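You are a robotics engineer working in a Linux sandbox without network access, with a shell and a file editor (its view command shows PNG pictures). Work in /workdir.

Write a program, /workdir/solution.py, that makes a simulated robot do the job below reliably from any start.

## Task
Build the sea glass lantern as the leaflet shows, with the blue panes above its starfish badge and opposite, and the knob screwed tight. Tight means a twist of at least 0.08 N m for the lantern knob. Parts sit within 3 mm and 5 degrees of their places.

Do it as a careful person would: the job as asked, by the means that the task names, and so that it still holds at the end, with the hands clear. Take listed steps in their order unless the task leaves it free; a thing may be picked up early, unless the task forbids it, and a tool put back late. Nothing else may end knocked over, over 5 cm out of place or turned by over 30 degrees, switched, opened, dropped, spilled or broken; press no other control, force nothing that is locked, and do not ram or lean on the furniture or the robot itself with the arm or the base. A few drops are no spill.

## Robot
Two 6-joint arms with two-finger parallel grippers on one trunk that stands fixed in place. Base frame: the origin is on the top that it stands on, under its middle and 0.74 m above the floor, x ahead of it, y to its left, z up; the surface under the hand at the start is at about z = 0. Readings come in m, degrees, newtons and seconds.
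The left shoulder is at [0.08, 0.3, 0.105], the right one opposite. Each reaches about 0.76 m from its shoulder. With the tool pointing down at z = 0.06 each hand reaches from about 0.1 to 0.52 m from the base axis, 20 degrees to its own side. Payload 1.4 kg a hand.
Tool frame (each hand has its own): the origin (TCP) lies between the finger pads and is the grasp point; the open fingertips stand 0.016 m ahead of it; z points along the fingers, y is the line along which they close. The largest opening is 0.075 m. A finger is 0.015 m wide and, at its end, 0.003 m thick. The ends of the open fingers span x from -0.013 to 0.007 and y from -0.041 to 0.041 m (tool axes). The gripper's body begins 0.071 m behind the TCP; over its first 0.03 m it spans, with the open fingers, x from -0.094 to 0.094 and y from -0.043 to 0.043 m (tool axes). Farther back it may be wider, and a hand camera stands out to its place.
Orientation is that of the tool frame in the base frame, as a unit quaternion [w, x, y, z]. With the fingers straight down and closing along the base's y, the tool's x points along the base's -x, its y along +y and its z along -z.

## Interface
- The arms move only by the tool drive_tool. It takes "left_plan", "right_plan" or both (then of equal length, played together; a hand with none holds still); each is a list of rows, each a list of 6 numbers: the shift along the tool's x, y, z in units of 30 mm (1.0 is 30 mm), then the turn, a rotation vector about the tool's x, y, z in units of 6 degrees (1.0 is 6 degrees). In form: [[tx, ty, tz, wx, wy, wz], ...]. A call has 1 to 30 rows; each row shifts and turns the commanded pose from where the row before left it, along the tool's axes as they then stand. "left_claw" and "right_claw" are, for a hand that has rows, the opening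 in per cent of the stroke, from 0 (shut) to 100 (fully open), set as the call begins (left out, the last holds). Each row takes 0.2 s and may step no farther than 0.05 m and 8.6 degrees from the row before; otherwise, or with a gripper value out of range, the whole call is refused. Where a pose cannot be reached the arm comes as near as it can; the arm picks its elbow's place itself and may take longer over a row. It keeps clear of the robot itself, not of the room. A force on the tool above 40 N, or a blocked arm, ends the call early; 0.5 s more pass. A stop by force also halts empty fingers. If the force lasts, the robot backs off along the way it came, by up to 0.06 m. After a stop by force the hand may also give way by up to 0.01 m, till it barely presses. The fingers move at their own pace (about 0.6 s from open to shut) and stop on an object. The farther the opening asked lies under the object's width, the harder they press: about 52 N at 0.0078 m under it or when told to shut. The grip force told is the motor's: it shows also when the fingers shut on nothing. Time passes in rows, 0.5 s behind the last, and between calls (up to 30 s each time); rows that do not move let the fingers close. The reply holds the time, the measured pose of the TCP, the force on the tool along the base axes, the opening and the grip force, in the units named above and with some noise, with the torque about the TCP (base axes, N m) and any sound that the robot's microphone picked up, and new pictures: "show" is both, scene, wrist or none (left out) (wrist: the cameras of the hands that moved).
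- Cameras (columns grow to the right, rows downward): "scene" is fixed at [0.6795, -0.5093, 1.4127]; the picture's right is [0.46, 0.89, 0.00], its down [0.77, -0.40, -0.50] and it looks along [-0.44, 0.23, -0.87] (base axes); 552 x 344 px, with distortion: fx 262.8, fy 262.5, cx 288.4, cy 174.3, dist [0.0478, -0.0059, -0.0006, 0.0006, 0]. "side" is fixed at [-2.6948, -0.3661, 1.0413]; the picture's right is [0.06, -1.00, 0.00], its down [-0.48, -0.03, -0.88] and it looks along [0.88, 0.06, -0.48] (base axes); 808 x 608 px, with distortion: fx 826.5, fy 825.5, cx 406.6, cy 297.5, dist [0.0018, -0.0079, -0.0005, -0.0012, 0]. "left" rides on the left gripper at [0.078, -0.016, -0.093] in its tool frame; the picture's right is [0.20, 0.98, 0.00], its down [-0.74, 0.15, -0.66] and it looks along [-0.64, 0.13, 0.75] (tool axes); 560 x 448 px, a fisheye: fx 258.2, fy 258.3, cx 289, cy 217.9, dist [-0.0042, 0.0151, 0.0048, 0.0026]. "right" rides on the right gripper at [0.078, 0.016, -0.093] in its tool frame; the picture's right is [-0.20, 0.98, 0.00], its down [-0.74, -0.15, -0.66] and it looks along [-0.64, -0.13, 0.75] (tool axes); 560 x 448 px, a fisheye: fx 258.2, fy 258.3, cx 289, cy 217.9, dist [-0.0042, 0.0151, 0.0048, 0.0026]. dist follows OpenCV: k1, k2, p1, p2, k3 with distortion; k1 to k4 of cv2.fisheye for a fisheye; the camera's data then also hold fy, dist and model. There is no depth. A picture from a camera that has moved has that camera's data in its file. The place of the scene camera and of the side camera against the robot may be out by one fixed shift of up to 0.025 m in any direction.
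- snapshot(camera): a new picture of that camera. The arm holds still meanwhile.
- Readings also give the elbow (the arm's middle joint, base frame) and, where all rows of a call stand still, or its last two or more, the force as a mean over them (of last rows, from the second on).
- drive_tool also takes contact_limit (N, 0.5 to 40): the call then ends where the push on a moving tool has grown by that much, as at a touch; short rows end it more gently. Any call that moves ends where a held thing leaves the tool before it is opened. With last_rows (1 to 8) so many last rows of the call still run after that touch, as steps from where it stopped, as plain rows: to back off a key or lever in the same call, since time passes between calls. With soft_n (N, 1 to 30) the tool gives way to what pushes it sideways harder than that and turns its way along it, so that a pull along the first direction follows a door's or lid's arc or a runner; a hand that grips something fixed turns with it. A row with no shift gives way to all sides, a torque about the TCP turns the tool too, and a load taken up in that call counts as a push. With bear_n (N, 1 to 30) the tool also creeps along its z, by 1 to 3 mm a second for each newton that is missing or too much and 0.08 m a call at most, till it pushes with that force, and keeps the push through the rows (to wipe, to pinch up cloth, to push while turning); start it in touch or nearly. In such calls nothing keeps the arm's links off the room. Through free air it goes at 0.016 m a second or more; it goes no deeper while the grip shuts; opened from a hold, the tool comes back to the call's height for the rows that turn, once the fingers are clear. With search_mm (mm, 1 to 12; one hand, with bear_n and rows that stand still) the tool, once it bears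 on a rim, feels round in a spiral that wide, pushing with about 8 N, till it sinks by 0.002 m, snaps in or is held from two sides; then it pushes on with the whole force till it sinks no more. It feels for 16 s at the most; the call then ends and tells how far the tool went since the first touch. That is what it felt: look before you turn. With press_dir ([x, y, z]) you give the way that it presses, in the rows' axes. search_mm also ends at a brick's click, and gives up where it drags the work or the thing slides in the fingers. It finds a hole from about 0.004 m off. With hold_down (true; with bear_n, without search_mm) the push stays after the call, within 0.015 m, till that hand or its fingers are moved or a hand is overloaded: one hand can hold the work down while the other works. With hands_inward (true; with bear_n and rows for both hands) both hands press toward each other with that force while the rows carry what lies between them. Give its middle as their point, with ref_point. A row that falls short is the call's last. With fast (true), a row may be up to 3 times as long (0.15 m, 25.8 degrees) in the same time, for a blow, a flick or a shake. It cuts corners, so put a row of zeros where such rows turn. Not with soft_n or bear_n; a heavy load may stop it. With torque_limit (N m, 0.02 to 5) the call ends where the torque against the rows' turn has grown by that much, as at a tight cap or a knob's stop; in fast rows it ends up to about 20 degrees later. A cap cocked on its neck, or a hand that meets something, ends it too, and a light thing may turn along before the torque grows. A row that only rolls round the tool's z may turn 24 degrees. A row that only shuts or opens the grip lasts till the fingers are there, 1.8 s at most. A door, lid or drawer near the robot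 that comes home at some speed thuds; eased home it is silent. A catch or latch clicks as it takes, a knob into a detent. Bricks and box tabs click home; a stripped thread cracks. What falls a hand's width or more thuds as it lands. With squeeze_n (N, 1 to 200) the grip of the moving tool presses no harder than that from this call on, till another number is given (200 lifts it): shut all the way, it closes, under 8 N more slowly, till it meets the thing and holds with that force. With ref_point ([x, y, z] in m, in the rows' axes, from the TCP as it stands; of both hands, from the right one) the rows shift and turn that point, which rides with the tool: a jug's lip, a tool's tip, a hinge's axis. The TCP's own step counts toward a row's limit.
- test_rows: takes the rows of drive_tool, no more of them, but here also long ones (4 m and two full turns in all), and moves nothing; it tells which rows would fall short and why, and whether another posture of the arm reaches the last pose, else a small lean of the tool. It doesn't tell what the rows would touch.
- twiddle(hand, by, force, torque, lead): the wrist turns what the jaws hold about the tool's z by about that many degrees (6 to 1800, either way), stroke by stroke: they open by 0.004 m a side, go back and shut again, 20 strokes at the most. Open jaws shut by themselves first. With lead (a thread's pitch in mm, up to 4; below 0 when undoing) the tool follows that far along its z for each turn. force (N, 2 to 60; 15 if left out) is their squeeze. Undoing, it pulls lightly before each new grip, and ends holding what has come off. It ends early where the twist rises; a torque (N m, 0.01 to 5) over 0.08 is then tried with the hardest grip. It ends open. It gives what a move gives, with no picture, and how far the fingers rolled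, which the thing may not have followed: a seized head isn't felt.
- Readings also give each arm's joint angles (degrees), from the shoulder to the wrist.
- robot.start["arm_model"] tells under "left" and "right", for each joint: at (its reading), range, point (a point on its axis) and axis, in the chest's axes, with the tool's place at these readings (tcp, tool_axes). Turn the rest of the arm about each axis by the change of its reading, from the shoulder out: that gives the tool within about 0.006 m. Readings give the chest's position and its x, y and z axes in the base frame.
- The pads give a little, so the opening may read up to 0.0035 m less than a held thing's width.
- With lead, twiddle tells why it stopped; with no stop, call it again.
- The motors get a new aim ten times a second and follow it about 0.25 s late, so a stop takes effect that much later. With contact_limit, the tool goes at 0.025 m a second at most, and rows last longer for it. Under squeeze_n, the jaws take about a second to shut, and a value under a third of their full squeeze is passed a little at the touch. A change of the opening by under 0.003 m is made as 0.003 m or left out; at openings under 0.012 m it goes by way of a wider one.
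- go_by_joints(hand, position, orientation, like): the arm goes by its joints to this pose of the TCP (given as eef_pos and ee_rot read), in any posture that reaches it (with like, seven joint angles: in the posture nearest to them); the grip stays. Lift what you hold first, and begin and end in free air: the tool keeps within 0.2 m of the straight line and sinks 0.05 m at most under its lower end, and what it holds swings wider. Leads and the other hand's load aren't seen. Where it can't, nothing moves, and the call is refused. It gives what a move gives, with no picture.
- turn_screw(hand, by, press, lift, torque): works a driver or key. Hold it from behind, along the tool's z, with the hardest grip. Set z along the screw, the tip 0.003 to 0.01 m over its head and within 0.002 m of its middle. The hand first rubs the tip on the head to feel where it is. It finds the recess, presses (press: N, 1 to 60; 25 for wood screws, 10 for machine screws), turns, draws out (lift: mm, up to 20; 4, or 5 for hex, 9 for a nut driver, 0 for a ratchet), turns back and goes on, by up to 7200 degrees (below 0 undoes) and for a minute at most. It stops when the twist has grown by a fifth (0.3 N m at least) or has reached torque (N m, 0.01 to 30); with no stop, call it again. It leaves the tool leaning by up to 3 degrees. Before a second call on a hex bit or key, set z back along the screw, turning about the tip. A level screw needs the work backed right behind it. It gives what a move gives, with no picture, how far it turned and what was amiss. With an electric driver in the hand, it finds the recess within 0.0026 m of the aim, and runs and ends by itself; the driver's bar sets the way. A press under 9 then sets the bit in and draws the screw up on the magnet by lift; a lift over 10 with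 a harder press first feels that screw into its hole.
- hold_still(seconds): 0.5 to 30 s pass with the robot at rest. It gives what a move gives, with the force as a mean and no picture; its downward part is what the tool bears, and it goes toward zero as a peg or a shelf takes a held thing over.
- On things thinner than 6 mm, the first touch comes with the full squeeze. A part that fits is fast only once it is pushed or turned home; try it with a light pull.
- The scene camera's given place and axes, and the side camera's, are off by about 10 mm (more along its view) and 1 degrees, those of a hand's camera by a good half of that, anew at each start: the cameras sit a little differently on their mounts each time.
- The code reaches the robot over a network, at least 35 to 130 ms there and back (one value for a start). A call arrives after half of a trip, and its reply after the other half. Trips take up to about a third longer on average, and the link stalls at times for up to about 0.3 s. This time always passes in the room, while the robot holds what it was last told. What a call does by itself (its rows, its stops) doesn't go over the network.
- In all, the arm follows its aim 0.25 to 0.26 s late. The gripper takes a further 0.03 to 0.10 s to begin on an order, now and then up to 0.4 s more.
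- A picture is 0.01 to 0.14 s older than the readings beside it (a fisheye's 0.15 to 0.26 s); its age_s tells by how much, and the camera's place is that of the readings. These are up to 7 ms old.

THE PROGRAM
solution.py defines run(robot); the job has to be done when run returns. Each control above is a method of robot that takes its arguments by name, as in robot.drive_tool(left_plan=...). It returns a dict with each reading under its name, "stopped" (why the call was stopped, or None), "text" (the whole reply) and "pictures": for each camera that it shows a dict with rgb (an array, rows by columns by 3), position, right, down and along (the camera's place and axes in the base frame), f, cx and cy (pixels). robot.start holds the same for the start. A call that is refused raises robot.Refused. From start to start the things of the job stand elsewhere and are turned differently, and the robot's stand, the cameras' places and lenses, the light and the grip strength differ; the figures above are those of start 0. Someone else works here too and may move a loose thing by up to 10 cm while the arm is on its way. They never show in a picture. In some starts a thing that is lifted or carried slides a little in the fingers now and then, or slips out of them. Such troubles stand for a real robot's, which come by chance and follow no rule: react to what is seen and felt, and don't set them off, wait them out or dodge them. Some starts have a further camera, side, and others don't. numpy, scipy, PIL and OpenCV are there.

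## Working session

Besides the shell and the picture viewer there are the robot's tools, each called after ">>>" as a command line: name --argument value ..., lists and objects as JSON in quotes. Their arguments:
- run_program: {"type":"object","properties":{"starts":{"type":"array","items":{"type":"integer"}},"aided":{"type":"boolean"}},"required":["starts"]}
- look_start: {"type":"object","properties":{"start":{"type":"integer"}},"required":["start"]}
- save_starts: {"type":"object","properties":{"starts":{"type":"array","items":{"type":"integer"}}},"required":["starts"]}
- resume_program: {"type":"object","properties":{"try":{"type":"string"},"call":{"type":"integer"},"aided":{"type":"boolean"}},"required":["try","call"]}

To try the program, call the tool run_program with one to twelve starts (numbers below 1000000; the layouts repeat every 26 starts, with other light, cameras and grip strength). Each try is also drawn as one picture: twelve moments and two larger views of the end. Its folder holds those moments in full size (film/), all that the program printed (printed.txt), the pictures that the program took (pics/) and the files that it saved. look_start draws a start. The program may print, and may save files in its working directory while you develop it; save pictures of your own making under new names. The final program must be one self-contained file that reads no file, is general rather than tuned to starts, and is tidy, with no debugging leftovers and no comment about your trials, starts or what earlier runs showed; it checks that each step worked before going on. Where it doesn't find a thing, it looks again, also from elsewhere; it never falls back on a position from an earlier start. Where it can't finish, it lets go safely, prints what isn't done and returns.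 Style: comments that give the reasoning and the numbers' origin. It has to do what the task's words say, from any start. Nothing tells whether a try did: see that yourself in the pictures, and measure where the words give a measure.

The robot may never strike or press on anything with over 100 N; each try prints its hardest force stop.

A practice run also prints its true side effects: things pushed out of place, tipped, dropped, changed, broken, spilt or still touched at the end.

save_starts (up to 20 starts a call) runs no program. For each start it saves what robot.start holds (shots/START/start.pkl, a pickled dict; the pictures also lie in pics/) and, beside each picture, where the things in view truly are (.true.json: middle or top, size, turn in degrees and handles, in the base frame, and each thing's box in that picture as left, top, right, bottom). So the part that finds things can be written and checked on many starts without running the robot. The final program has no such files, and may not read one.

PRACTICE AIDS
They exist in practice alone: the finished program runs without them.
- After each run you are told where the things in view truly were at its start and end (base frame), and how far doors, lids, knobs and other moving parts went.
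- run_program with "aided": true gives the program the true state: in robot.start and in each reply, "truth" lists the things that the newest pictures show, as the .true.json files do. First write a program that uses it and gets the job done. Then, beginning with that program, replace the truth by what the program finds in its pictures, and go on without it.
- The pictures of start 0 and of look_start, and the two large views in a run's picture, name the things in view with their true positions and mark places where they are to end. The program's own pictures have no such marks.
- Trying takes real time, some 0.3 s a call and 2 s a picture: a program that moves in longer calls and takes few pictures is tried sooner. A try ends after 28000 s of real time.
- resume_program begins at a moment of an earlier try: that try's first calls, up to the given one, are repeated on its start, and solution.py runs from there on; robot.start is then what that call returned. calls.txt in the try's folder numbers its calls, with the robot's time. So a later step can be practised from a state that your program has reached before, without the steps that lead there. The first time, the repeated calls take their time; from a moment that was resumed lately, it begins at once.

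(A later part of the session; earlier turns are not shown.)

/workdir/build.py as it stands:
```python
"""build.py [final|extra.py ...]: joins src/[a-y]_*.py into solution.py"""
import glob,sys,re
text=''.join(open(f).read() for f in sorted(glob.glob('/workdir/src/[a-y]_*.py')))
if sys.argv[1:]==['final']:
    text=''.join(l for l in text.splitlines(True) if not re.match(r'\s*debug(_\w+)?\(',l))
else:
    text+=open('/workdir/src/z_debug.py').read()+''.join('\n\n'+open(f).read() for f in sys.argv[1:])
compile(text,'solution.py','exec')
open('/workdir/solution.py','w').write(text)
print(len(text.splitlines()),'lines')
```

View /tmp/n.jpg

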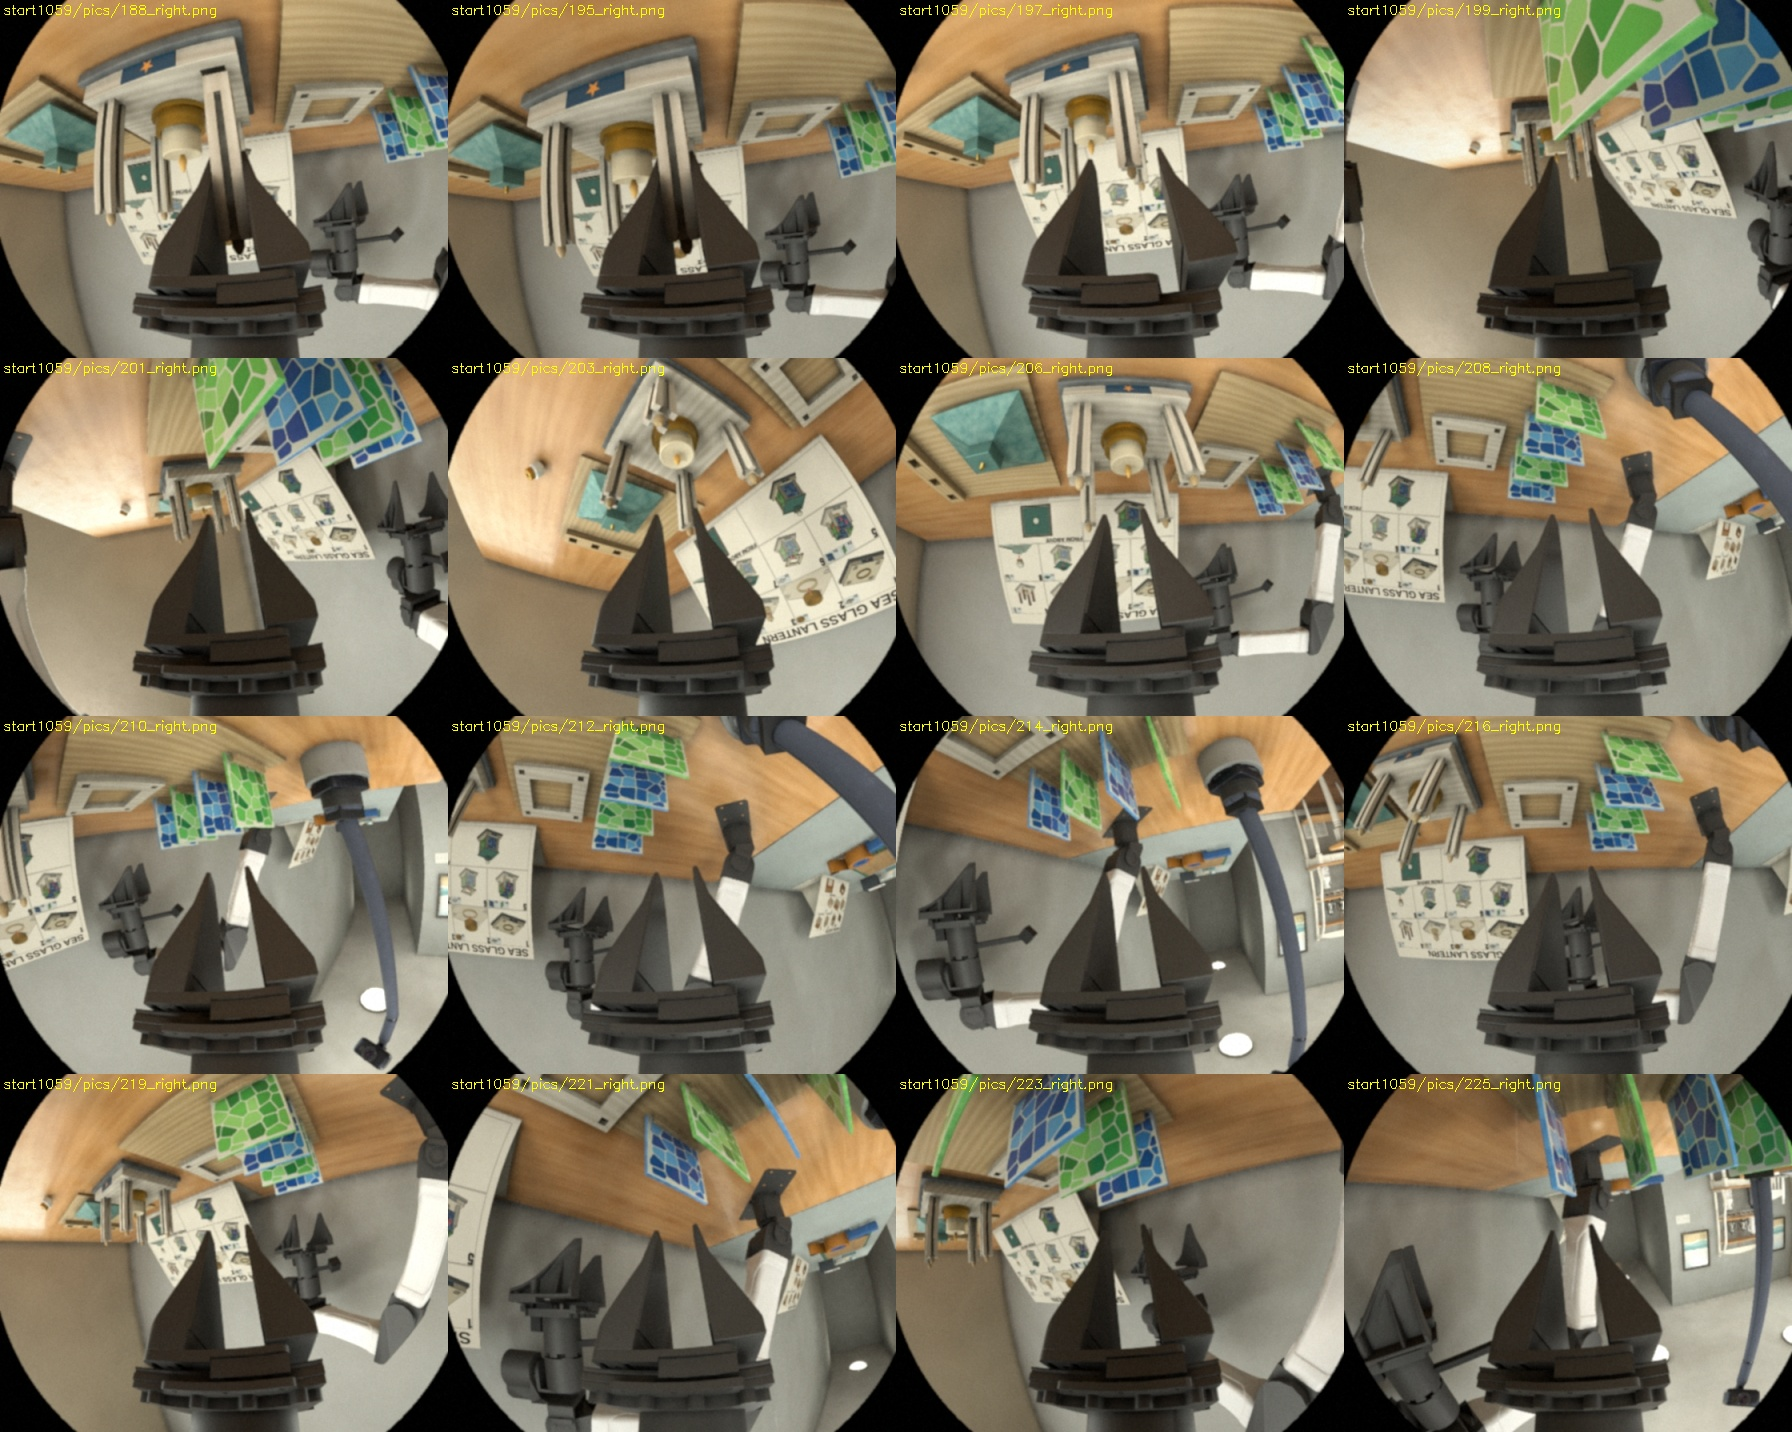

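View /tmp/m.jpg

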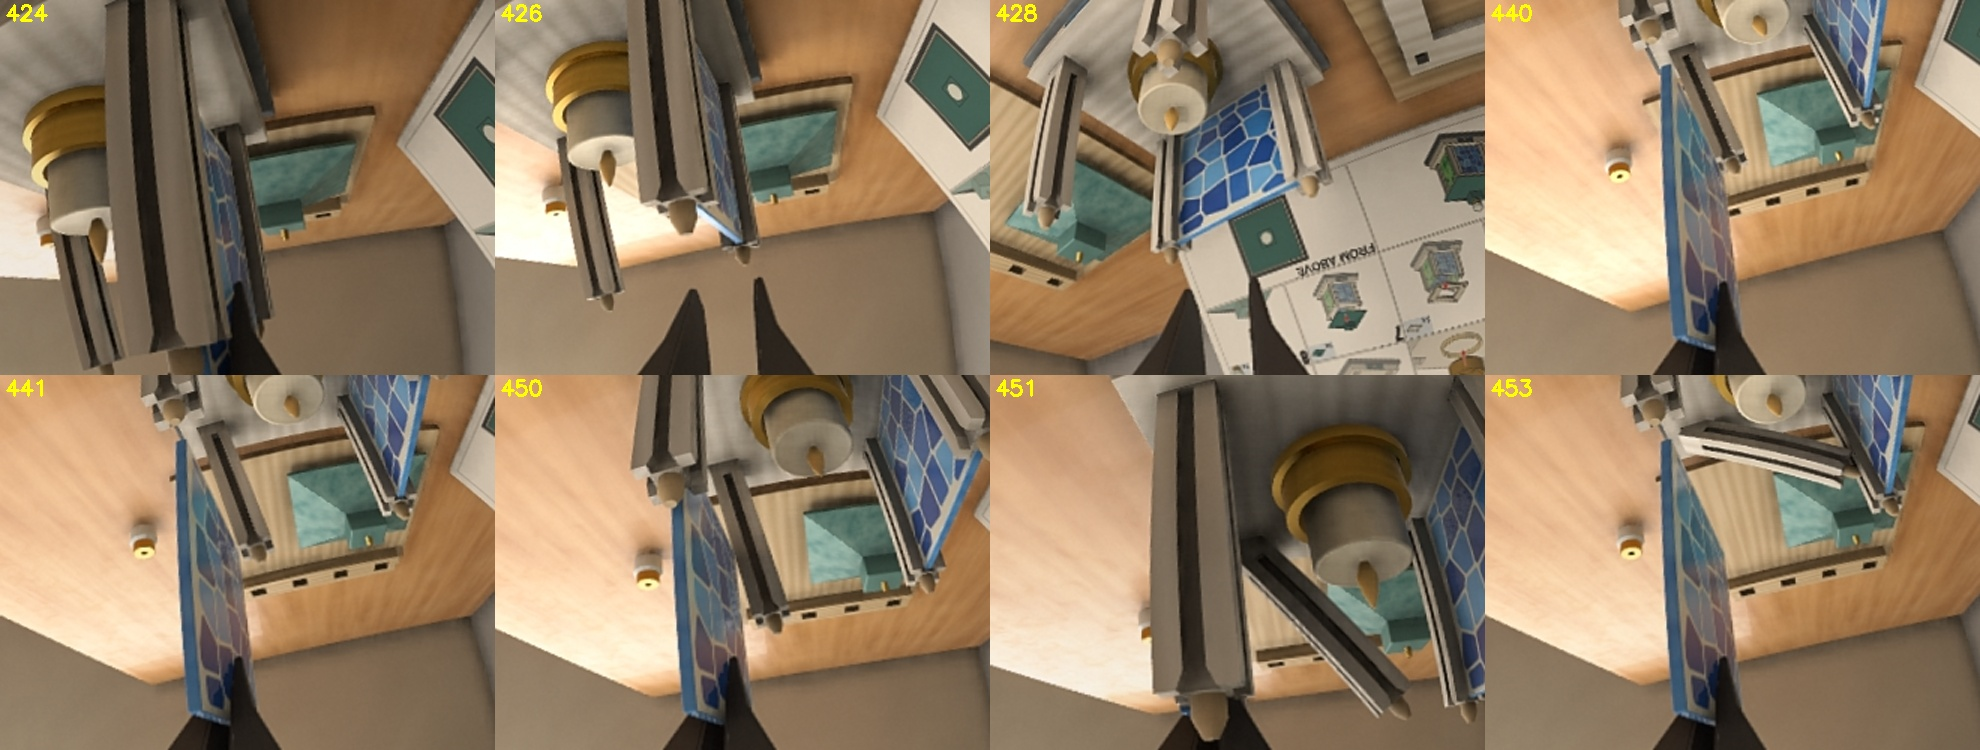

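```bash
cd /workdir && cat runs/034_start1050/pics/430_right.json | tr -d ' \n' | cut -c1-600; echo; wc -l runs/034_start1050/calls.txt; head -30 runs/034_start1050/calls.txt | tr '\n' ';'; echo; sed -n 1,191p src/d_parts.py
```

```text
{"position":[0.3838,-0.2985,0.2449],"right":[-0.9262,0.3675,0.0844],"down":[0.1989,0.286,0.9374],"along":[0.3204,0.885,-0.3379],"f":258.2,"cx":289.0,"cy":217.9,"fy":258.3,"dist":[-0.0042,0.0151,0.0048,0.0026],"model":"fisheye","age_s":0.195}

760 runs/034_start1050/calls.txt
1 1.4 s drive_tool;2 2.2 s go_by_joints;3 4.1 s drive_tool;4 4.9 s go_by_joints;5 7.3 s drive_tool;6 8.1 s go_by_joints;7 10.5 s drive_tool;8 11.3 s go_by_joints;9 13.7 s drive_tool;10 14.5 s go_by_joints;11 16.9 s drive_tool;12 17.6 s go_by_joints;13 19.8 s drive_tool;14 45.5 s go_by_joints;15 49.5 s drive_tool;16 50.5 s go_by_joints;17 57.1 s drive_tool;18 58.3 s drive_tool;19 62.8 s go_by_joints;20 69.6 s drive_tool;21 71.1 s drive_tool;22 73.1 s drive_tool;23 75.0 s drive_tool;24 76.2 s drive_tool;25 79.0 s drive_tool;26 80.8 s drive_tool;27 81.7 s go_by_joints;28 86.6 s drive_tool;29 88.8 s drive_tool;30 90.8 s drive_tool;


# ----------------------------------------------------------------------------------------------
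# The kit's parts and the hand, in mm as measured in close pictures. Each part's origin is the
# middle of its underside.
# ----------------------------------------------------------------------------------------------

STROKE = 75 * MM    # the fingers' largest opening
PITCH = 48          # of the posts, from the lantern's middle
DECK = 32           # the base's top
CAP = 51            # the top of the roof's cap, on which the knob comes to sit
BOARD = 8           # the boards' thickness
SLOTS = (-84, -28, 28, 84)
POST_RACKS = [((75, 114), (-104, 104), 24)]
PANE_RACKS = [((-105, -45), (y - 6, y + 6), 22) for y in SLOTS]
POST_SEATS = [shift(96 * MM, y * MM, BOARD * MM) for y in SLOTS]
PANE_SEATS = [shift(-74.5 * MM, y * MM, BOARD * MM) for y in SLOTS]


def base_shape():
    s = Shape("slate")
    s.block((-75, 75), (-75, 75), (0, 13))
    s.paint = "pale"
    s.block((-68, 68), (-68, 68), (13, DECK))
    s.paint = "brass"
    s.tube(26, 28.7, (DECK, 38))
    s.square(75, 13, 20)
    s.square(75, 0, 10)
    s.square(68, DECK, 24)
    s.square(68, 13, 14, dark=-1)
    for x, y in CORNERS:
        s.square(9.15, DECK, 4, (x * PITCH, y * PITCH), dark=1)
    s.circle(26, 38, 24)
    s.circle(28.7, 38, 24)
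    s.circle(26, DECK, 24, dark=-1)
    s.circle(28.7, DECK, 24, dark=1)
    return s.finish()


def board_shape(racks, load=None, seats=()):
    s = Shape("wood", 360, rough=4)
    s.block((-130, 130), (-120, 120), (0, BOARD))
    s.rectangle((-130, 130), (-120, 120), BOARD)
    s.rectangle((-130, 130), (-120, 120), 0)
    for x, y, top in racks:
        s.block(x, y, (BOARD, top))
        s.rectangle(x, y, top)
    for seat in seats:
        s.include(load, seat)
    return s.finish()


def post_shape():
    s = Shape("cream", 90, (0, 90))
    s.block((-9, 9), (-9, 9), (0, 112.4))
    s.drum((4, 112.4), (4, 116), (1.5, 122.5))
    s.stripe(112.4, 9, (99, 108), 5.5, 4, dark=True)    # the grooves end short of the foot
    s.uprights(9, (0, 112.4), 16)
    for k in range(4):
        out, side = rot(EZ * k * np.pi / 2)[:, :2].T
        s.edge(9 * out - 9 * side, 9 * out + 9 * side, 4)
        s.edge(9 * out - 2.2 * side + 18.4 * EZ, 9 * out + 2.2 * side + 18.4 * EZ, 2, dark=EZ)
        for e in (-1, 1):
            groove = 9 * out + 2.2 * e * side
            s.edge(groove + 18 * EZ, groove + 104 * EZ, 12, dark=-e * side)
            s.edge(9 * out + 4 * e * side + 112.4 * EZ, 9 * (out + e * side) + 112.4 * EZ, 2)
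    s.mantle((4, 112.4), (4, 117), 3)
    return s.finish()


def pane_shape(colour):
    s = Shape(colour, 180, (0, 90), rough=2)
    s.glossy = True
    s.block((-42.5, 42.5), (-2, 2), (0, 94))
    for y in (-2, 2):
        for z in (0, 94):
            s.edge((-42.5, y, z), (42.5, y, z), 14)
        for x in (-42.5, 42.5):
            s.edge((x, y, 0), (x, y, 94), 14)
    # The hand's camera sees a held pane edge on, and then only its corners tell where it ends.
    for x, z in ((-42.5, 0), (42.5, 0), (-42.5, 94), (42.5, 94)):
        s.edge((x, -2, z), (x, 2, z), 3)
    return s.finish()


def frame_shape():
    s = Shape()
    for e in (-1, 1):
        s.block((-60, 60), (36 * e, 60 * e), (0, 10))
        s.block((36 * e, 60 * e), (-36, 36), (0, 10))
    for z in (0, 10):
        s.square(60, z, 18)
        s.square(36, z, 12)
    s.uprights(60, (0, 10), 2)
    for x, y in CORNERS:
        s.square(4.6, 10, 2, (x * PITCH, y * PITCH), dark=1)
    return s.finish()


def roof_shape():
    s = Shape("teal")
    s.solid([(x * r, y * r, z) for x, y in CORNERS for r, z in ((64, 8), (64, 11), (19.1, 31.6))])
    s.block((-35, 35), (-35, 35), (0, 8))
    s.block((-17.9, 17.9), (-17.9, 17.9), (31.6, CAP))
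    s.paint = "brass"
    s.drum((2.7, CAP), (2.7, 59.5), (1.5, 61))
    s.square(64, 11, 20)
    s.square(17.9, CAP, 8)
    s.square(17.9, 31.6, 8)
    s.uprights(17.9, (31.6, CAP), 4)
    for x, y in CORNERS:
        s.edge((64 * x, 64 * y, 11), (19.1 * x, 19.1 * y, 31.6), 10)
    s.mantle((2.7, CAP), (2.7, 59.5), 4)
    s.shoulder(1.5, 61, 12)
    return s.finish()


def holder_shape():
    s = Shape("brass", 0, (0, 90, 180))
    s.tube(20.3, 25, (0, 22))
    s.drum((25, 0), (25, 3))
    s.circle(25, 22, 40)
    s.circle(20.3, 22, 32)
    s.circle(25, 0, 32)
    s.circle(20.3, 3, 24)
    s.mantle((25, 0), (25, 22), 6)
    return s.finish()


def candle_shape():
    s = Shape("cream", 0, (0, 90))
    s.drum((19, 0), (19, 41))
    s.paint = "flame"
    s.drum((2, 41), (4, 48), (1, 58))
    s.stripe(41, 0, (44.5, 54.5), 7.5, 24)
    s.circle(19, 41, 32)
    s.circle(19, 0, 32)
    s.mantle((19, 0), (19, 41), 10)
    s.shoulder(4, 47.5, 12)
    return s.finish()


def knob_shape():
    s = Shape("brass", 0, (0, 92, 72, 146, 180))
    collar, body = [(10.85, 0), (10.85, 9.85)], [(13.75, 12), (13.75, 25.4), (5.9, 30.55)]
    s.drum(*collar)
    s.paint = "pale"
    s.drum((11, 9.85), *body)
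    s.circle(*collar[0], 32)
    s.circle(11, 9.85, 32, dark=-1)
    for rim in body:
        s.shoulder(*rim, 28)
    s.mantle(*collar, 4)
    s.mantle(*body[:2], 5)
    s.mantle(*body[1:], 3)
    return s.finish()


def leaflet_shape(w=210, d=150, h=265):
    """The sheet leans back from its lower edge, on a stand."""
    s = Shape("pale", 360, rough=25)
    s.solid([(x, y, z) for x in (-w, w) for y, z in ((0, 0), (d, h), (193, 0))])
    s.edge((-w, 0, 0), (w, 0, 0), 30)
    s.edge((-w, d, h), (w, d, h), 20)
    for x in (-w, w):
        s.edge((x, 0, 0), (x, d, h), 24)
    return s.finish()


@lru_cache(None)
def hand_shape(opening):
    """Fingers and gripper body in the tool's axes; the opening in mm."""
    s = Shape()
    for side in (-1, 1):
        def at(x, y, z):
            return x, side * (y + opening / 2), z
        tip, kink, knee = at(6.6, 2.85, 15.8), at(6.6, 7.63, -11.2), at(6.6, 23.07, -48.3)
        front, root = at(6.6, -0.73, 15.8), at(6.6, 3.9, -60)
        back, heel = at(-3.75, -0.73, 15.8), at(-48.7, 2.4, -32)
        waist = [kink, at(6.6, 0.9, -11.2), at(-29.1, 1, -11.2)]
        s.solid([tip, front, back, at(-3.75, 2.85, 15.8)] + waist)
        s.solid(waist + [knee, heel, root, at(6.6, 23, -63), at(-48.7, 20, -63), at(-48.7, 4, -63)])
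        s.solid([heel] + [at(x, y, z) for x in (-48.7, -100) for y in (4, 20) for z in (-45, -63)])
        s.edge(tip, kink, 8, dark=-side * EY)
        s.edge(kink, knee, 12, dark=-side * EY)
        s.edge(tip, front, 2, dark=-EZ)
        s.edge(back, heel, 12, dark=EX)
        s.edge(front, root, 14)
    s.block((-100, 7), (-47, 47), (-90, -62))
    s.block((-71, -17), (-27, 27), (-190, -90))
    return s.finish()
```

```bash
cd /workdir && cat src/k_arm.py
```

```text
# ----------------------------------------------------------------------------------------------
# Driving the right arm.
# ----------------------------------------------------------------------------------------------

class Trouble(Exception):
    """A step did not go as it should."""


class Arm:
    """The joints are springs with dry friction. Rows go on from the pose last commanded, so that
    pose is kept track of, and each joint's command is led by what friction and weight take off."""
    STIFFNESS = np.array([300, 380, 380, 16, 20, 11]) * DEG        # N m per degree (measured)

    def __init__(self, robot, world, planner):
        self.robot, self.world, self.planner = robot, world, planner
        self.chain, self.tool = world.chain, world.tool
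        self.aim = self.tool.q.copy()       # the joint angles of the commanded pose
        self.lead = np.zeros(6)             # the part of them that is meant for friction
        self.lag = np.array([0.03, 0.12, 0.04, 0.6, 0.6, 0.6])     # degrees that friction takes
        self.droop = np.zeros(6)            # and that weight adds; both are learnt on the way
        self.reply = robot.start
        self.held, self.grasp = None, 0.0   # the thing in the fingers, and their opening on it

    @property
    def opening(self):
        return self.reply["right_grip_width"]

    @property
    def load(self):
        return self.held and (self.held.shape, self.held.local)

    def take(self, reply):
        self.reply = reply
        self.world.note(reply)

    def send(self, rows, **options):
        try:
            self.take(self.robot.drive_tool(right_plan=np.round(rows, 5).tolist(), **options))
        except self.robot.Refused as refusal:
            self.relax()
            raise Trouble(f"a move was refused ({refusal})") from None
        debug_call(self, rows, options)
        stopped = self.reply["stopped"]
        # Friction and a light push leave a large joint under 2 degrees off its aim.
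        if not stopped and np.abs(self.tool.q - self.aim)[:3].max() > 3.5:
            stopped = "the arm fell short of its aim"
        if stopped:
            self.relax()
            self.take(self.robot.hold_still(seconds=1))     # fingers that lost their load shut
            debug_call(self, [], {"hold": 1})
        if self.held and self.opening < self.grasp / 2:
            thing, self.held = self.held, None
            self.world.lose(thing)
            raise Trouble(f"the {thing.name} slipped out of the fingers")
        if stopped:
            raise Trouble(stopped)

    def anchor(self):
        """Rows are relative, so the pose commanded drifts off the one kept track of, by some 2 mm
        in 50 calls. An absolute order sets it anew."""
        T, like = self.chain.links(self.aim)[0], np.array(self.reply["right_joint angles"])
        like[self.chain.used] = self.aim
        x, y, z, w = Rotation.from_matrix(T[:3, :3]).as_quat()
        with suppress(self.robot.Refused):
            self.take(self.robot.go_by_joints(hand="right", position=T[:3, 3].tolist(),
                                              orientation=[w, x, y, z], like=like.tolist()))
            debug_call(self, [], {"sync": 1})

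    def relax(self):
        """Commands the pose at which the arm stands, so that it presses on nothing."""
        self.aim, self.lead = self.tool.q.copy(), np.zeros(6)
        self.anchor()

    def run(self, aims, rest=0, **options):
        """Commands these joint angles, one for each row, and then stands for some rows. A call
        takes 30 rows, in units of 30 mm and 6 degrees."""
        poses = self.chain.links(np.vstack([self.aim, *aims]))[0]
        rows = [to_twist(inv(a) @ b) / np.repeat([30 * MM, 6 * DEG], 3)
                for a, b in zip(poses, poses[1:])] + [np.zeros(6)] * rest
        for first in range(0, len(rows), 30):
            if len(aims):
                self.aim = aims[min(first + 30, len(aims)) - 1]
            last = first + 30 >= len(rows)
            self.send(rows[first:first + 30],
                      **{k: v for k, v in options.items() if last or k != "show"})

    def follow(self, route, pace=35 * MM, rest=1, touching=False, wait=0, **options):
        """Goes along straight lines in joint space, by this much for each row, and by less than
        the 8.6 degrees that a row may turn."""
        aims, at = [self.aim] * (1 + wait), self.tool.q
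        for goal in route:
            move, at = goal - at, goal
            self.lead = np.where(np.abs(move) > 0.1, self.lag * np.sign(move),
                                 self.lead.clip(-0.6 * self.lag, 0.6 * self.lag))
            ends = aims[-1], goal + self.lead - self.droop
            way = self.chain.links(np.linspace(*ends, 9))[0]
            steps = np.array([to_twist(inv(a) @ b) for a, b in zip(way, way[1:])])
            count = 8 * max(np.linalg.norm(steps[:, :3], axis=1).max() / pace,
                            np.linalg.norm(steps[:, 3:], axis=1).max() / min(7.5 * DEG, pace / 0.2))
            aims += list(np.linspace(*ends, int(max(count, np.abs(move).max() / 10)) + 2)[1:])
        self.run(aims[1:], rest, **options)
        if not touching:
            miss = (np.abs(move) > 0.5) * (self.tool.q - at).clip(-0.3, 0.3)
            debug_trail(self, move, pace)
            self.droop += 0.25 * miss
            self.lag[3:] = (self.lag - 0.08 * miss * np.sign(move))[3:].clip(0.2, 1)

    def straight(self, goals, step=10 * MM):
        """The joint angles along straight lines through poses of the tool."""
        start, poses = self.tool.pose(), []
        for goal in np.reshape(goals, (-1, 4, 4)):
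            twist = to_twist(inv(start) @ goal)
            count = int(max(np.linalg.norm(twist[:3]) / step, np.linalg.norm(twist[3:]) / (4 * DEG)))
            poses += [blend(start, goal, (k + 1) / (count + 1)) for k in range(count + 1)]
            start = goal
        route = [self.tool.q]
        for T in poses:
            route.append(self.planner.nearest(T, route[-1]))
            miss = to_twist(inv(T) @ self.tool.pose_at(route[-1]))
            if np.linalg.norm(miss[:3]) > 2 * MM or np.linalg.norm(miss[3:]) > 6 * DEG:
                raise Trouble("the arm cannot go straight there")
        return route[1:]

    def slide(self, goals, pace=12 * MM, **options):
        self.follow(self.straight(goals, pace), 1.2 * pace, **options)

    def nudge(self, point, step, rest=3, **options):
        """Shifts a point that rides on the tool with the three large joints alone, which follow
        to 0.5 mm, while friction holds the wrist."""
        q = self.tool.q
        move = np.linalg.solve(self.planner.lever(q, apply(inv(self.tool.pose()), point))[1], step)
        lead = np.r_[np.where(np.abs(move) > 0.05, self.lag[:3] * np.sign(move), self.lead[:3]), 0, 0, 0]
        goal = np.r_[self.aim[:3] + move + (lead - self.lead)[:3], (q - self.droop)[3:]]
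        self.lead = lead
        count = int(np.linalg.norm(step) / (2 * MM)) + 1
        self.run(np.linspace(self.aim, goal, count + 1)[1:], rest, **options)

    def strain(self, q, force):
        """By how many degrees the joints give way when the tool pushes with a force."""
        J = self.chain.jacobian(q + self.tool.bend(q), self.tool.mount)[1]
        return J[:3].T @ force / DEG / self.STIFFNESS

    def travel(self, goal, opening=None, **options):
        """Goes to joint angles by a free way; empty fingers take the opening on the way."""
        self.anchor()
        wide = max(self.opening, opening or 0)
        for margin in (20 * MM, 10 * MM):
            route = self.planner.path(self.tool.q, goal, wide, self.load, margin)
            if route is not None:
                break
        else:
            raise Trouble("no free way")
        if opening is not None:
            options["right_claw"] = self.claw(opening)
        self.follow(route, **options)

    def claw(self, opening):
        return float(np.clip(100 * opening / STROKE, 0, 100))

    def open(self, opening):
        self.held = None
        self.run([], 2, right_claw=self.claw(opening))

    def shut(self, squeeze):
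        self.run([], 6, right_claw=0, squeeze_n=squeeze)

    def look(self, *doubted):
        """Learns from the picture of the last call, or from a new one."""
        if "right" not in (self.reply.get("pictures") or {}):
            self.run([], 2, show="wrist")
        shot = self.world.shot(self.reply)
        self.world.observe(shot, doubted)
        debug_look(self, shot)
        return shot
```

```bash
cd /workdir && cat dev.py | head -40; cat src/g_fit.py; sed -n 1,89p src/c_view.py
```

```text
import pickle,glob,os,json,sys,time
for f in sorted(glob.glob('/workdir/src/[a-y]_*.py')): exec(compile(open(f).read(),f,'exec'))
from mont import mont
np.set_printoptions(precision=3,suppress=True,linewidth=190)
def load(run):
    log=pickle.load(open(f'{run}/log.pkl','rb'))
    files={c:sorted(glob.glob(f'{run}/pics/*_{c}.png'))[1:] for c in('left','right')}
    out=[];k={'left':0,'right':0}
    for l in log:
        for c,p in l['pics'].items():
            if c in k:
                f=files[c][k[c]];k[c]+=1
                out.append(dict(file=f,hand=c,meta={**p,'rgb':cv2.imread(f)[...,::-1]},l=l))
    return out
def start(s): return pickle.load(open(f'/workdir/shots/{s}/start.pkl','rb'))
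def truth(s):
    th={}
    for k in (s%26,s%26+26):
      for f in glob.glob(f'/workdir/shots/{k}/pics/*.true.json'):
        for t in json.load(open(f))['things']: th[(t['name'],tuple(t['centre']))]=t
    th=list(th.values());names={t['name'] for t in th};dy=-0.07*(s%26 in(4,22))
    def add(n,c,y=-45): 
        if n not in names: th.append(dict(name=n,centre=c,yaw=y,tilt=0))
    add('lantern base',[0.398,-0.175+dy,0.019]);add('brass candle holder',[0.209,-0.063+dy,0.019])
    for n,k,x in(('lantern post board','lantern post',.096),('lantern pane board','mosaic pane',-.0745)):
        P=[t for t in th if t['name'].endswith(k)];c=np.mean([t['centre'] for t in P],0);y=P[0]['yaw']
        add(n,list(c-x*np.array([np.cos(y*DEG),np.sin(y*DEG),0])),y)
    return th
def draw(pic,outs,scale=2):
    im=cv2.resize(pic.rgb[...,::-1].astype('u1'),None,fx=scale,fy=scale,interpolation=cv2.INTER_CUBIC)
    for o in outs:
        ms=getattr(o,'misses',None);o=getattr(o,'outline',o)
        if not hasattr(o,'pixels'): continue
        for k,p in enumerate(o.pixels):
            col=(0,0,255) if ms is None or not abs(ms[k])<1 else (0,255,0)
            cv2.circle(im,tuple(((p+0.5)*scale*16-8).astype(int)),16,col,-1,cv2.LINE_AA,4)
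    return im
def debug(*a): print(*a)
def debug_call(*a): pass
def debug_look(*a): pass


# ----------------------------------------------------------------------------------------------
# Fitting a shape's edges to a picture.
# ----------------------------------------------------------------------------------------------

class Outline:
    """The edge points of a shape that a picture shows, with the shape at pose T in the camera's
    axes and `others` (shape, pose) standing in the way."""

    def __init__(self, picture, shape, T, others):
        eye = inv(T)[:3, 3]
        points, tangents, dark, line = shape.edges(eye)
        X = apply(T, points)
        keep = np.flatnonzero(picture.at(picture.valid, picture.project(X)))
        keep = keep[shape.shows(eye, points[keep], line[keep])]
        for other, place in others:
            if len(keep):
                back = inv(place)
                keep = keep[~other.hides(back[:3, 3], apply(back, X[keep]), 0.4 * MM)]
        pixels = picture.project(X[keep])
        # Pixels per metre along each of the shape's axes.
        slope = np.stack([picture.project(X[keep] + 1e-6 * T[:3, k]) - pixels
                          for k in range(3)], 2) / 1e-6
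        along = (slope @ tangents[keep, :, None])[..., 0]
        scale = picture.focal[0] / np.linalg.norm(X[keep], axis=1)
        sideways = np.linalg.norm(along, axis=1) > 0.3 * scale      # not seen end on
        keep, slope, along = keep[sideways], slope[sideways], unit(along[sideways])
        self.points, self.tangents, self.line = points[keep], tangents[keep], line[keep]
        self.pixels, self.normals = pixels[sideways], np.c_[-along[:, 1], along[:, 0]]
        across = (self.normals[:, None] @ slope)[:, 0]
        self.dark = np.sign((across * dark[keep]).sum(1))
        self.slope = np.c_[across, np.cross(self.points, across)]     # pixels per twist
        # The points of one edge share their errors, so a long edge counts as a few points.
        self.weight = (3 / np.maximum(np.bincount(self.line)[self.line], 3)) ** 0.7
        # Two edges side by side blur into one, which lies at neither's place.
        apart = self.pixels[:, None] - self.pixels
        self.crowded = ((self.line[:, None] != self.line)
                        & (np.abs(self.normals @ self.normals.T) > 0.95)
                        & (np.abs(apart @ self.normals[..., None])[..., 0] < 3)
                        & (np.abs(apart @ along[..., None])[..., 0] < 7)).any(1)
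        self.blur = np.hypot(np.where(self.crowded, 1.1, 0.5), 0.2 * MM * scale[sideways])


def align(A, peaks, strength, weight, blur, starts, rounds):
    """Finds the step u, a priori normal with unit spread, that brings the edge points (moved by
    A @ u pixels) onto peaks. All starts are drawn toward their nearest peaks, each round with
    less added blur and fewer starts left."""
    u = starts
    for extra, count in rounds:
        width = np.hypot(blur, extra).astype(np.float32)
        miss = (peaks - (u @ A.T).astype(np.float32)[..., None]) / width[:, None]
        like = strength * np.exp(-0.5 * np.minimum(miss * miss, 50))
        score = np.log(1 + like.max(2) / 0.1) @ weight - 0.5 * (u * u).sum(1)
        best = np.argsort(-score)[:count]
        like = like[best]
        total = like.sum(2) + 1e-12
        aim = (like * peaks).sum(2) / total
        w = weight * total / (total + 0.1) * np.minimum(total * 3, 1) / width ** 2
        info = (A.T * w[:, None]) @ A
        pull = (w * aim) @ A
        u = np.linalg.solve(info + np.eye(6), pull[..., None])[..., 0]
    return u[0], score[best[0]], w[0], aim[0], total[0]


class Fit:
    """The pose near `expected` (covariance cov) at which the shape's edges match the picture.
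    match: the share of edge points found, 0.8 or more at the right pose and about 0.4 by chance,
    so the limits set on it lie between; score: the evidence for this pose."""

    def __init__(self, picture, shape, expected, cov, others):
        values, vectors = np.linalg.eigh(cov)
        root = vectors * np.sqrt(np.maximum(values, 0))
        random = np.random.default_rng(0)
        self.shape, self.pose = shape, expected
        self.match = self.score = self.seen = 0.0
        u, share, last = np.zeros(6), 1.0, False
        while True:
            outline = Outline(picture, shape, self.pose, others)
            if len(outline.pixels) < 6:
                return
            A = outline.slope @ root
            doubt = share * np.percentile(np.linalg.norm(A, axis=1), 80)        # pixels
            peaks, strength = picture.peaks(outline.pixels, outline.normals, outline.dark,
                                            int(np.clip(3 * doubt + 2, 4, 30)))
            starts = u + share * 1.3 * random.normal(size=(int(min(100 * doubt, 700)) + 1, 6))
            starts[0] = u
            rounds = [(doubt / 2, 40), (doubt / 3, 30), (doubt / 5, 15), (doubt / 8, 8),
                      (doubt / 16, 3), (doubt / 16, 1)]
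            u, score, w, aim, found = align(A, peaks + (A @ u).astype(np.float32)[:, None], strength,
                                            outline.weight, outline.blur, starts, rounds)
            self.pose = expected @ from_twist(root @ u)
            if last:
                break
            last = doubt < 4
            share *= 0 if last else 0.3
        self.outline, self.step, self.score = outline, root @ u, score
        debug_misses(self, np.where(found > 0.02, aim - A @ u, np.nan))
        self.seen = outline.weight.sum()
        self.match = np.minimum(found * 3, 1) @ outline.weight / self.seen
        self.info = (outline.slope.T * w) @ outline.slope
        self.pull = (w * aim) @ outline.slope

    def lever(self):
        """By how many pixels a degree of turn about z shifts the edges, all taken together."""
        return np.sqrt(self.outline.slope[:, 5] ** 2 @ self.outline.weight) * DEG

    def teach(self, belief, gain):
        """Passes the fit on, allowing for faults of the shape, the lens and the linear model."""
        floor = spread(0.12 * self.shape.rough + 0.03 * np.linalg.norm(self.step[:3]) / MM,
                       0.08 * self.shape.rough + 0.03 * np.linalg.norm(self.step[3:]) / DEG)
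        soften = np.linalg.inv(np.eye(6) + self.info @ floor)
        belief.learn(gain, soften @ self.info, soften @ self.pull)
# ----------------------------------------------------------------------------------------------
# Pictures of a hand's fisheye camera.
# ----------------------------------------------------------------------------------------------

# Each colour's mean and spread in warmth, (R - B) / max, and in greenness, (G - (R + B) / 2) / max,
# as measured on the parts in pictures balanced so that the lantern base's top is white.
COLOURS = {
    "pale": [(0.0, 0.09, 0.0, 0.04)],
    "cream": [(0.11, 0.08, 0.02, 0.035)],
    "slate": [(-0.12, 0.16, 0.0, 0.04)],
    "wood": [(0.28, 0.07, 0.03, 0.025)],
    "brass": [(0.72, 0.2, 0.09, 0.07), (0.33, 0.12, 0.135, 0.04)],      # dull, and shining
    "flame": [(0.48, 0.12, 0.04, 0.04)],
    "teal": [(-0.3, 0.1, 0.135, 0.05)],
    "blue": [(-0.5, 0.25, -0.03, 0.06)],
    "green": [(0.05, 0.12, 0.33, 0.15)],
}
COLOURS["glass"] = COLOURS["blue"] + COLOURS["green"]


class Picture:
    def __init__(self, data):
        self.focal = np.array([data["f"], data.get("fy", data["f"])])
        self.centre = np.array([data["cx"], data["cy"]])
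        self.dist = np.array(data["dist"], float)
        self.rgb = np.asarray(data["rgb"], np.float32)[..., :3]
        # Edges are sought in brightness and two colour differences. Shading and wood grain
        # hardly show in the latter, so they count a little more.
        mix = np.array([[0.3, 0.5, 0.2], [0.9, -0.9, 0], [0.45, 0.45, -0.9]], np.float32)
        self.channels = self.rgb @ mix.T
        rows, columns = np.indices(self.rgb.shape[:2])
        lit = cv2.blur(self.rgb.max(2), (3, 3)) > 12
        rim = np.hypot(columns - self.centre[0], rows - self.centre[1]) > 0.95 * self.focal[0]
        self.valid = cv2.erode((lit | ~rim).astype(np.uint8), np.ones((7, 7), np.uint8),
                               borderValue=0, borderType=cv2.BORDER_CONSTANT)

    def colours(self, white):
        """How well each pixel agrees with each of the colours, from 0 to 1."""
        r, g, b = np.moveaxis(cv2.GaussianBlur(self.rgb, (0, 0), 0.8) / np.float32(white), 2, 0)
        top = np.maximum(np.maximum(r, g), b) + 1e-3
        warm, green = (r - b) / top, (g - (r + b) / 2) / top
        return np.stack([np.max([np.exp(-0.5 * (((warm - w) / dw) ** 2 + ((green - n) / dn) ** 2) ** 2 / 3)
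                                 for w, dw, n, dn in kinds], 0) for kinds in COLOURS.values()], 2)

    def project(self, X):
        """Pixels of points given in the camera's axes."""
        r = np.hypot(X[..., 0], X[..., 1]) + 1e-12
        t = np.minimum(np.arctan2(r, X[..., 2]), 1.6)
        t2, k = t * t, self.dist
        scale = t * (1 + t2 * (k[0] + t2 * (k[1] + t2 * (k[2] + t2 * k[3])))) / r
        return self.centre + self.focal * X[..., :2] * scale[..., None]

    def rays(self, pixels):
        xy = (np.asarray(pixels, float) - self.centre) / self.focal
        d = np.linalg.norm(xy, axis=-1) + 1e-12
        t, k = d, self.dist
        for _ in range(8):
            t2 = t * t
            t = d / (1 + t2 * (k[0] + t2 * (k[1] + t2 * (k[2] + t2 * k[3]))))
        return np.concatenate([xy * (np.sin(t) / d)[..., None], np.cos(t)[..., None]], -1)

    def at(self, image, pixels):
        """The image's values at the nearest pixels; zero outside."""
        x, y = np.rint(pixels[..., 0]).astype(int), np.rint(pixels[..., 1]).astype(int)
        inside = (x >= 0) & (y >= 0) & (x < image.shape[1]) & (y < image.shape[0])
        values = image[np.where(inside, y, 0), np.where(inside, x, 0)]
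        values[~inside] = 0
        return values

    def peaks(self, pixels, normals, dark, reach):
        """The sharpest steps within `reach` pixels across each edge point: their offsets and
        their strengths (0 to 1). A step of the wrong sense counts as none."""
        across = np.arange(-2 * reach - 3, 2 * reach + 4) / 2
        total = 0
        for along in (-1.2, 0, 1.2):
            spots = (pixels + along * normals[:, ::-1] * (1, -1))[:, None] \
                + across[:, None] * normals[:, None]
            total = total + cv2.remap(self.channels, spots.astype(np.float32), None,
                                      cv2.INTER_CUBIC, borderMode=cv2.BORDER_REPLICATE)
        kernel = np.array([[-0.5, -1.5, -2, 0, 2, 1.5, 0.5]], np.float32) / 19.5
        change = cv2.filter2D(total, -1, kernel)[:, 3:-3]           # grey levels per pixel
        size = np.where(change[..., 0] * dark[:, None] > 0, 0, np.linalg.norm(change, axis=2))
        before, top, after = size[:, :-2], size[:, 1:-1], size[:, 2:]
        where = across[4:-4] + 0.25 * (before - after) / np.minimum(before - 2 * top + after, -1e-6)
        # Grain gives steps of about 1.5; a plain edge gives 5 to 40.
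        strength = ((top > before) & (top >= after)) * np.clip((top - 1.5) / (top + 5), 0, 1)
        best = np.argsort(-strength, 1)[:, :2 + reach // 3]
        return (np.take_along_axis(a, best, 1).astype(np.float32)
                for a in (where.clip(-reach, reach), strength))
```

```bash
cd /workdir; python build.py
```

```text
2759 lines
```

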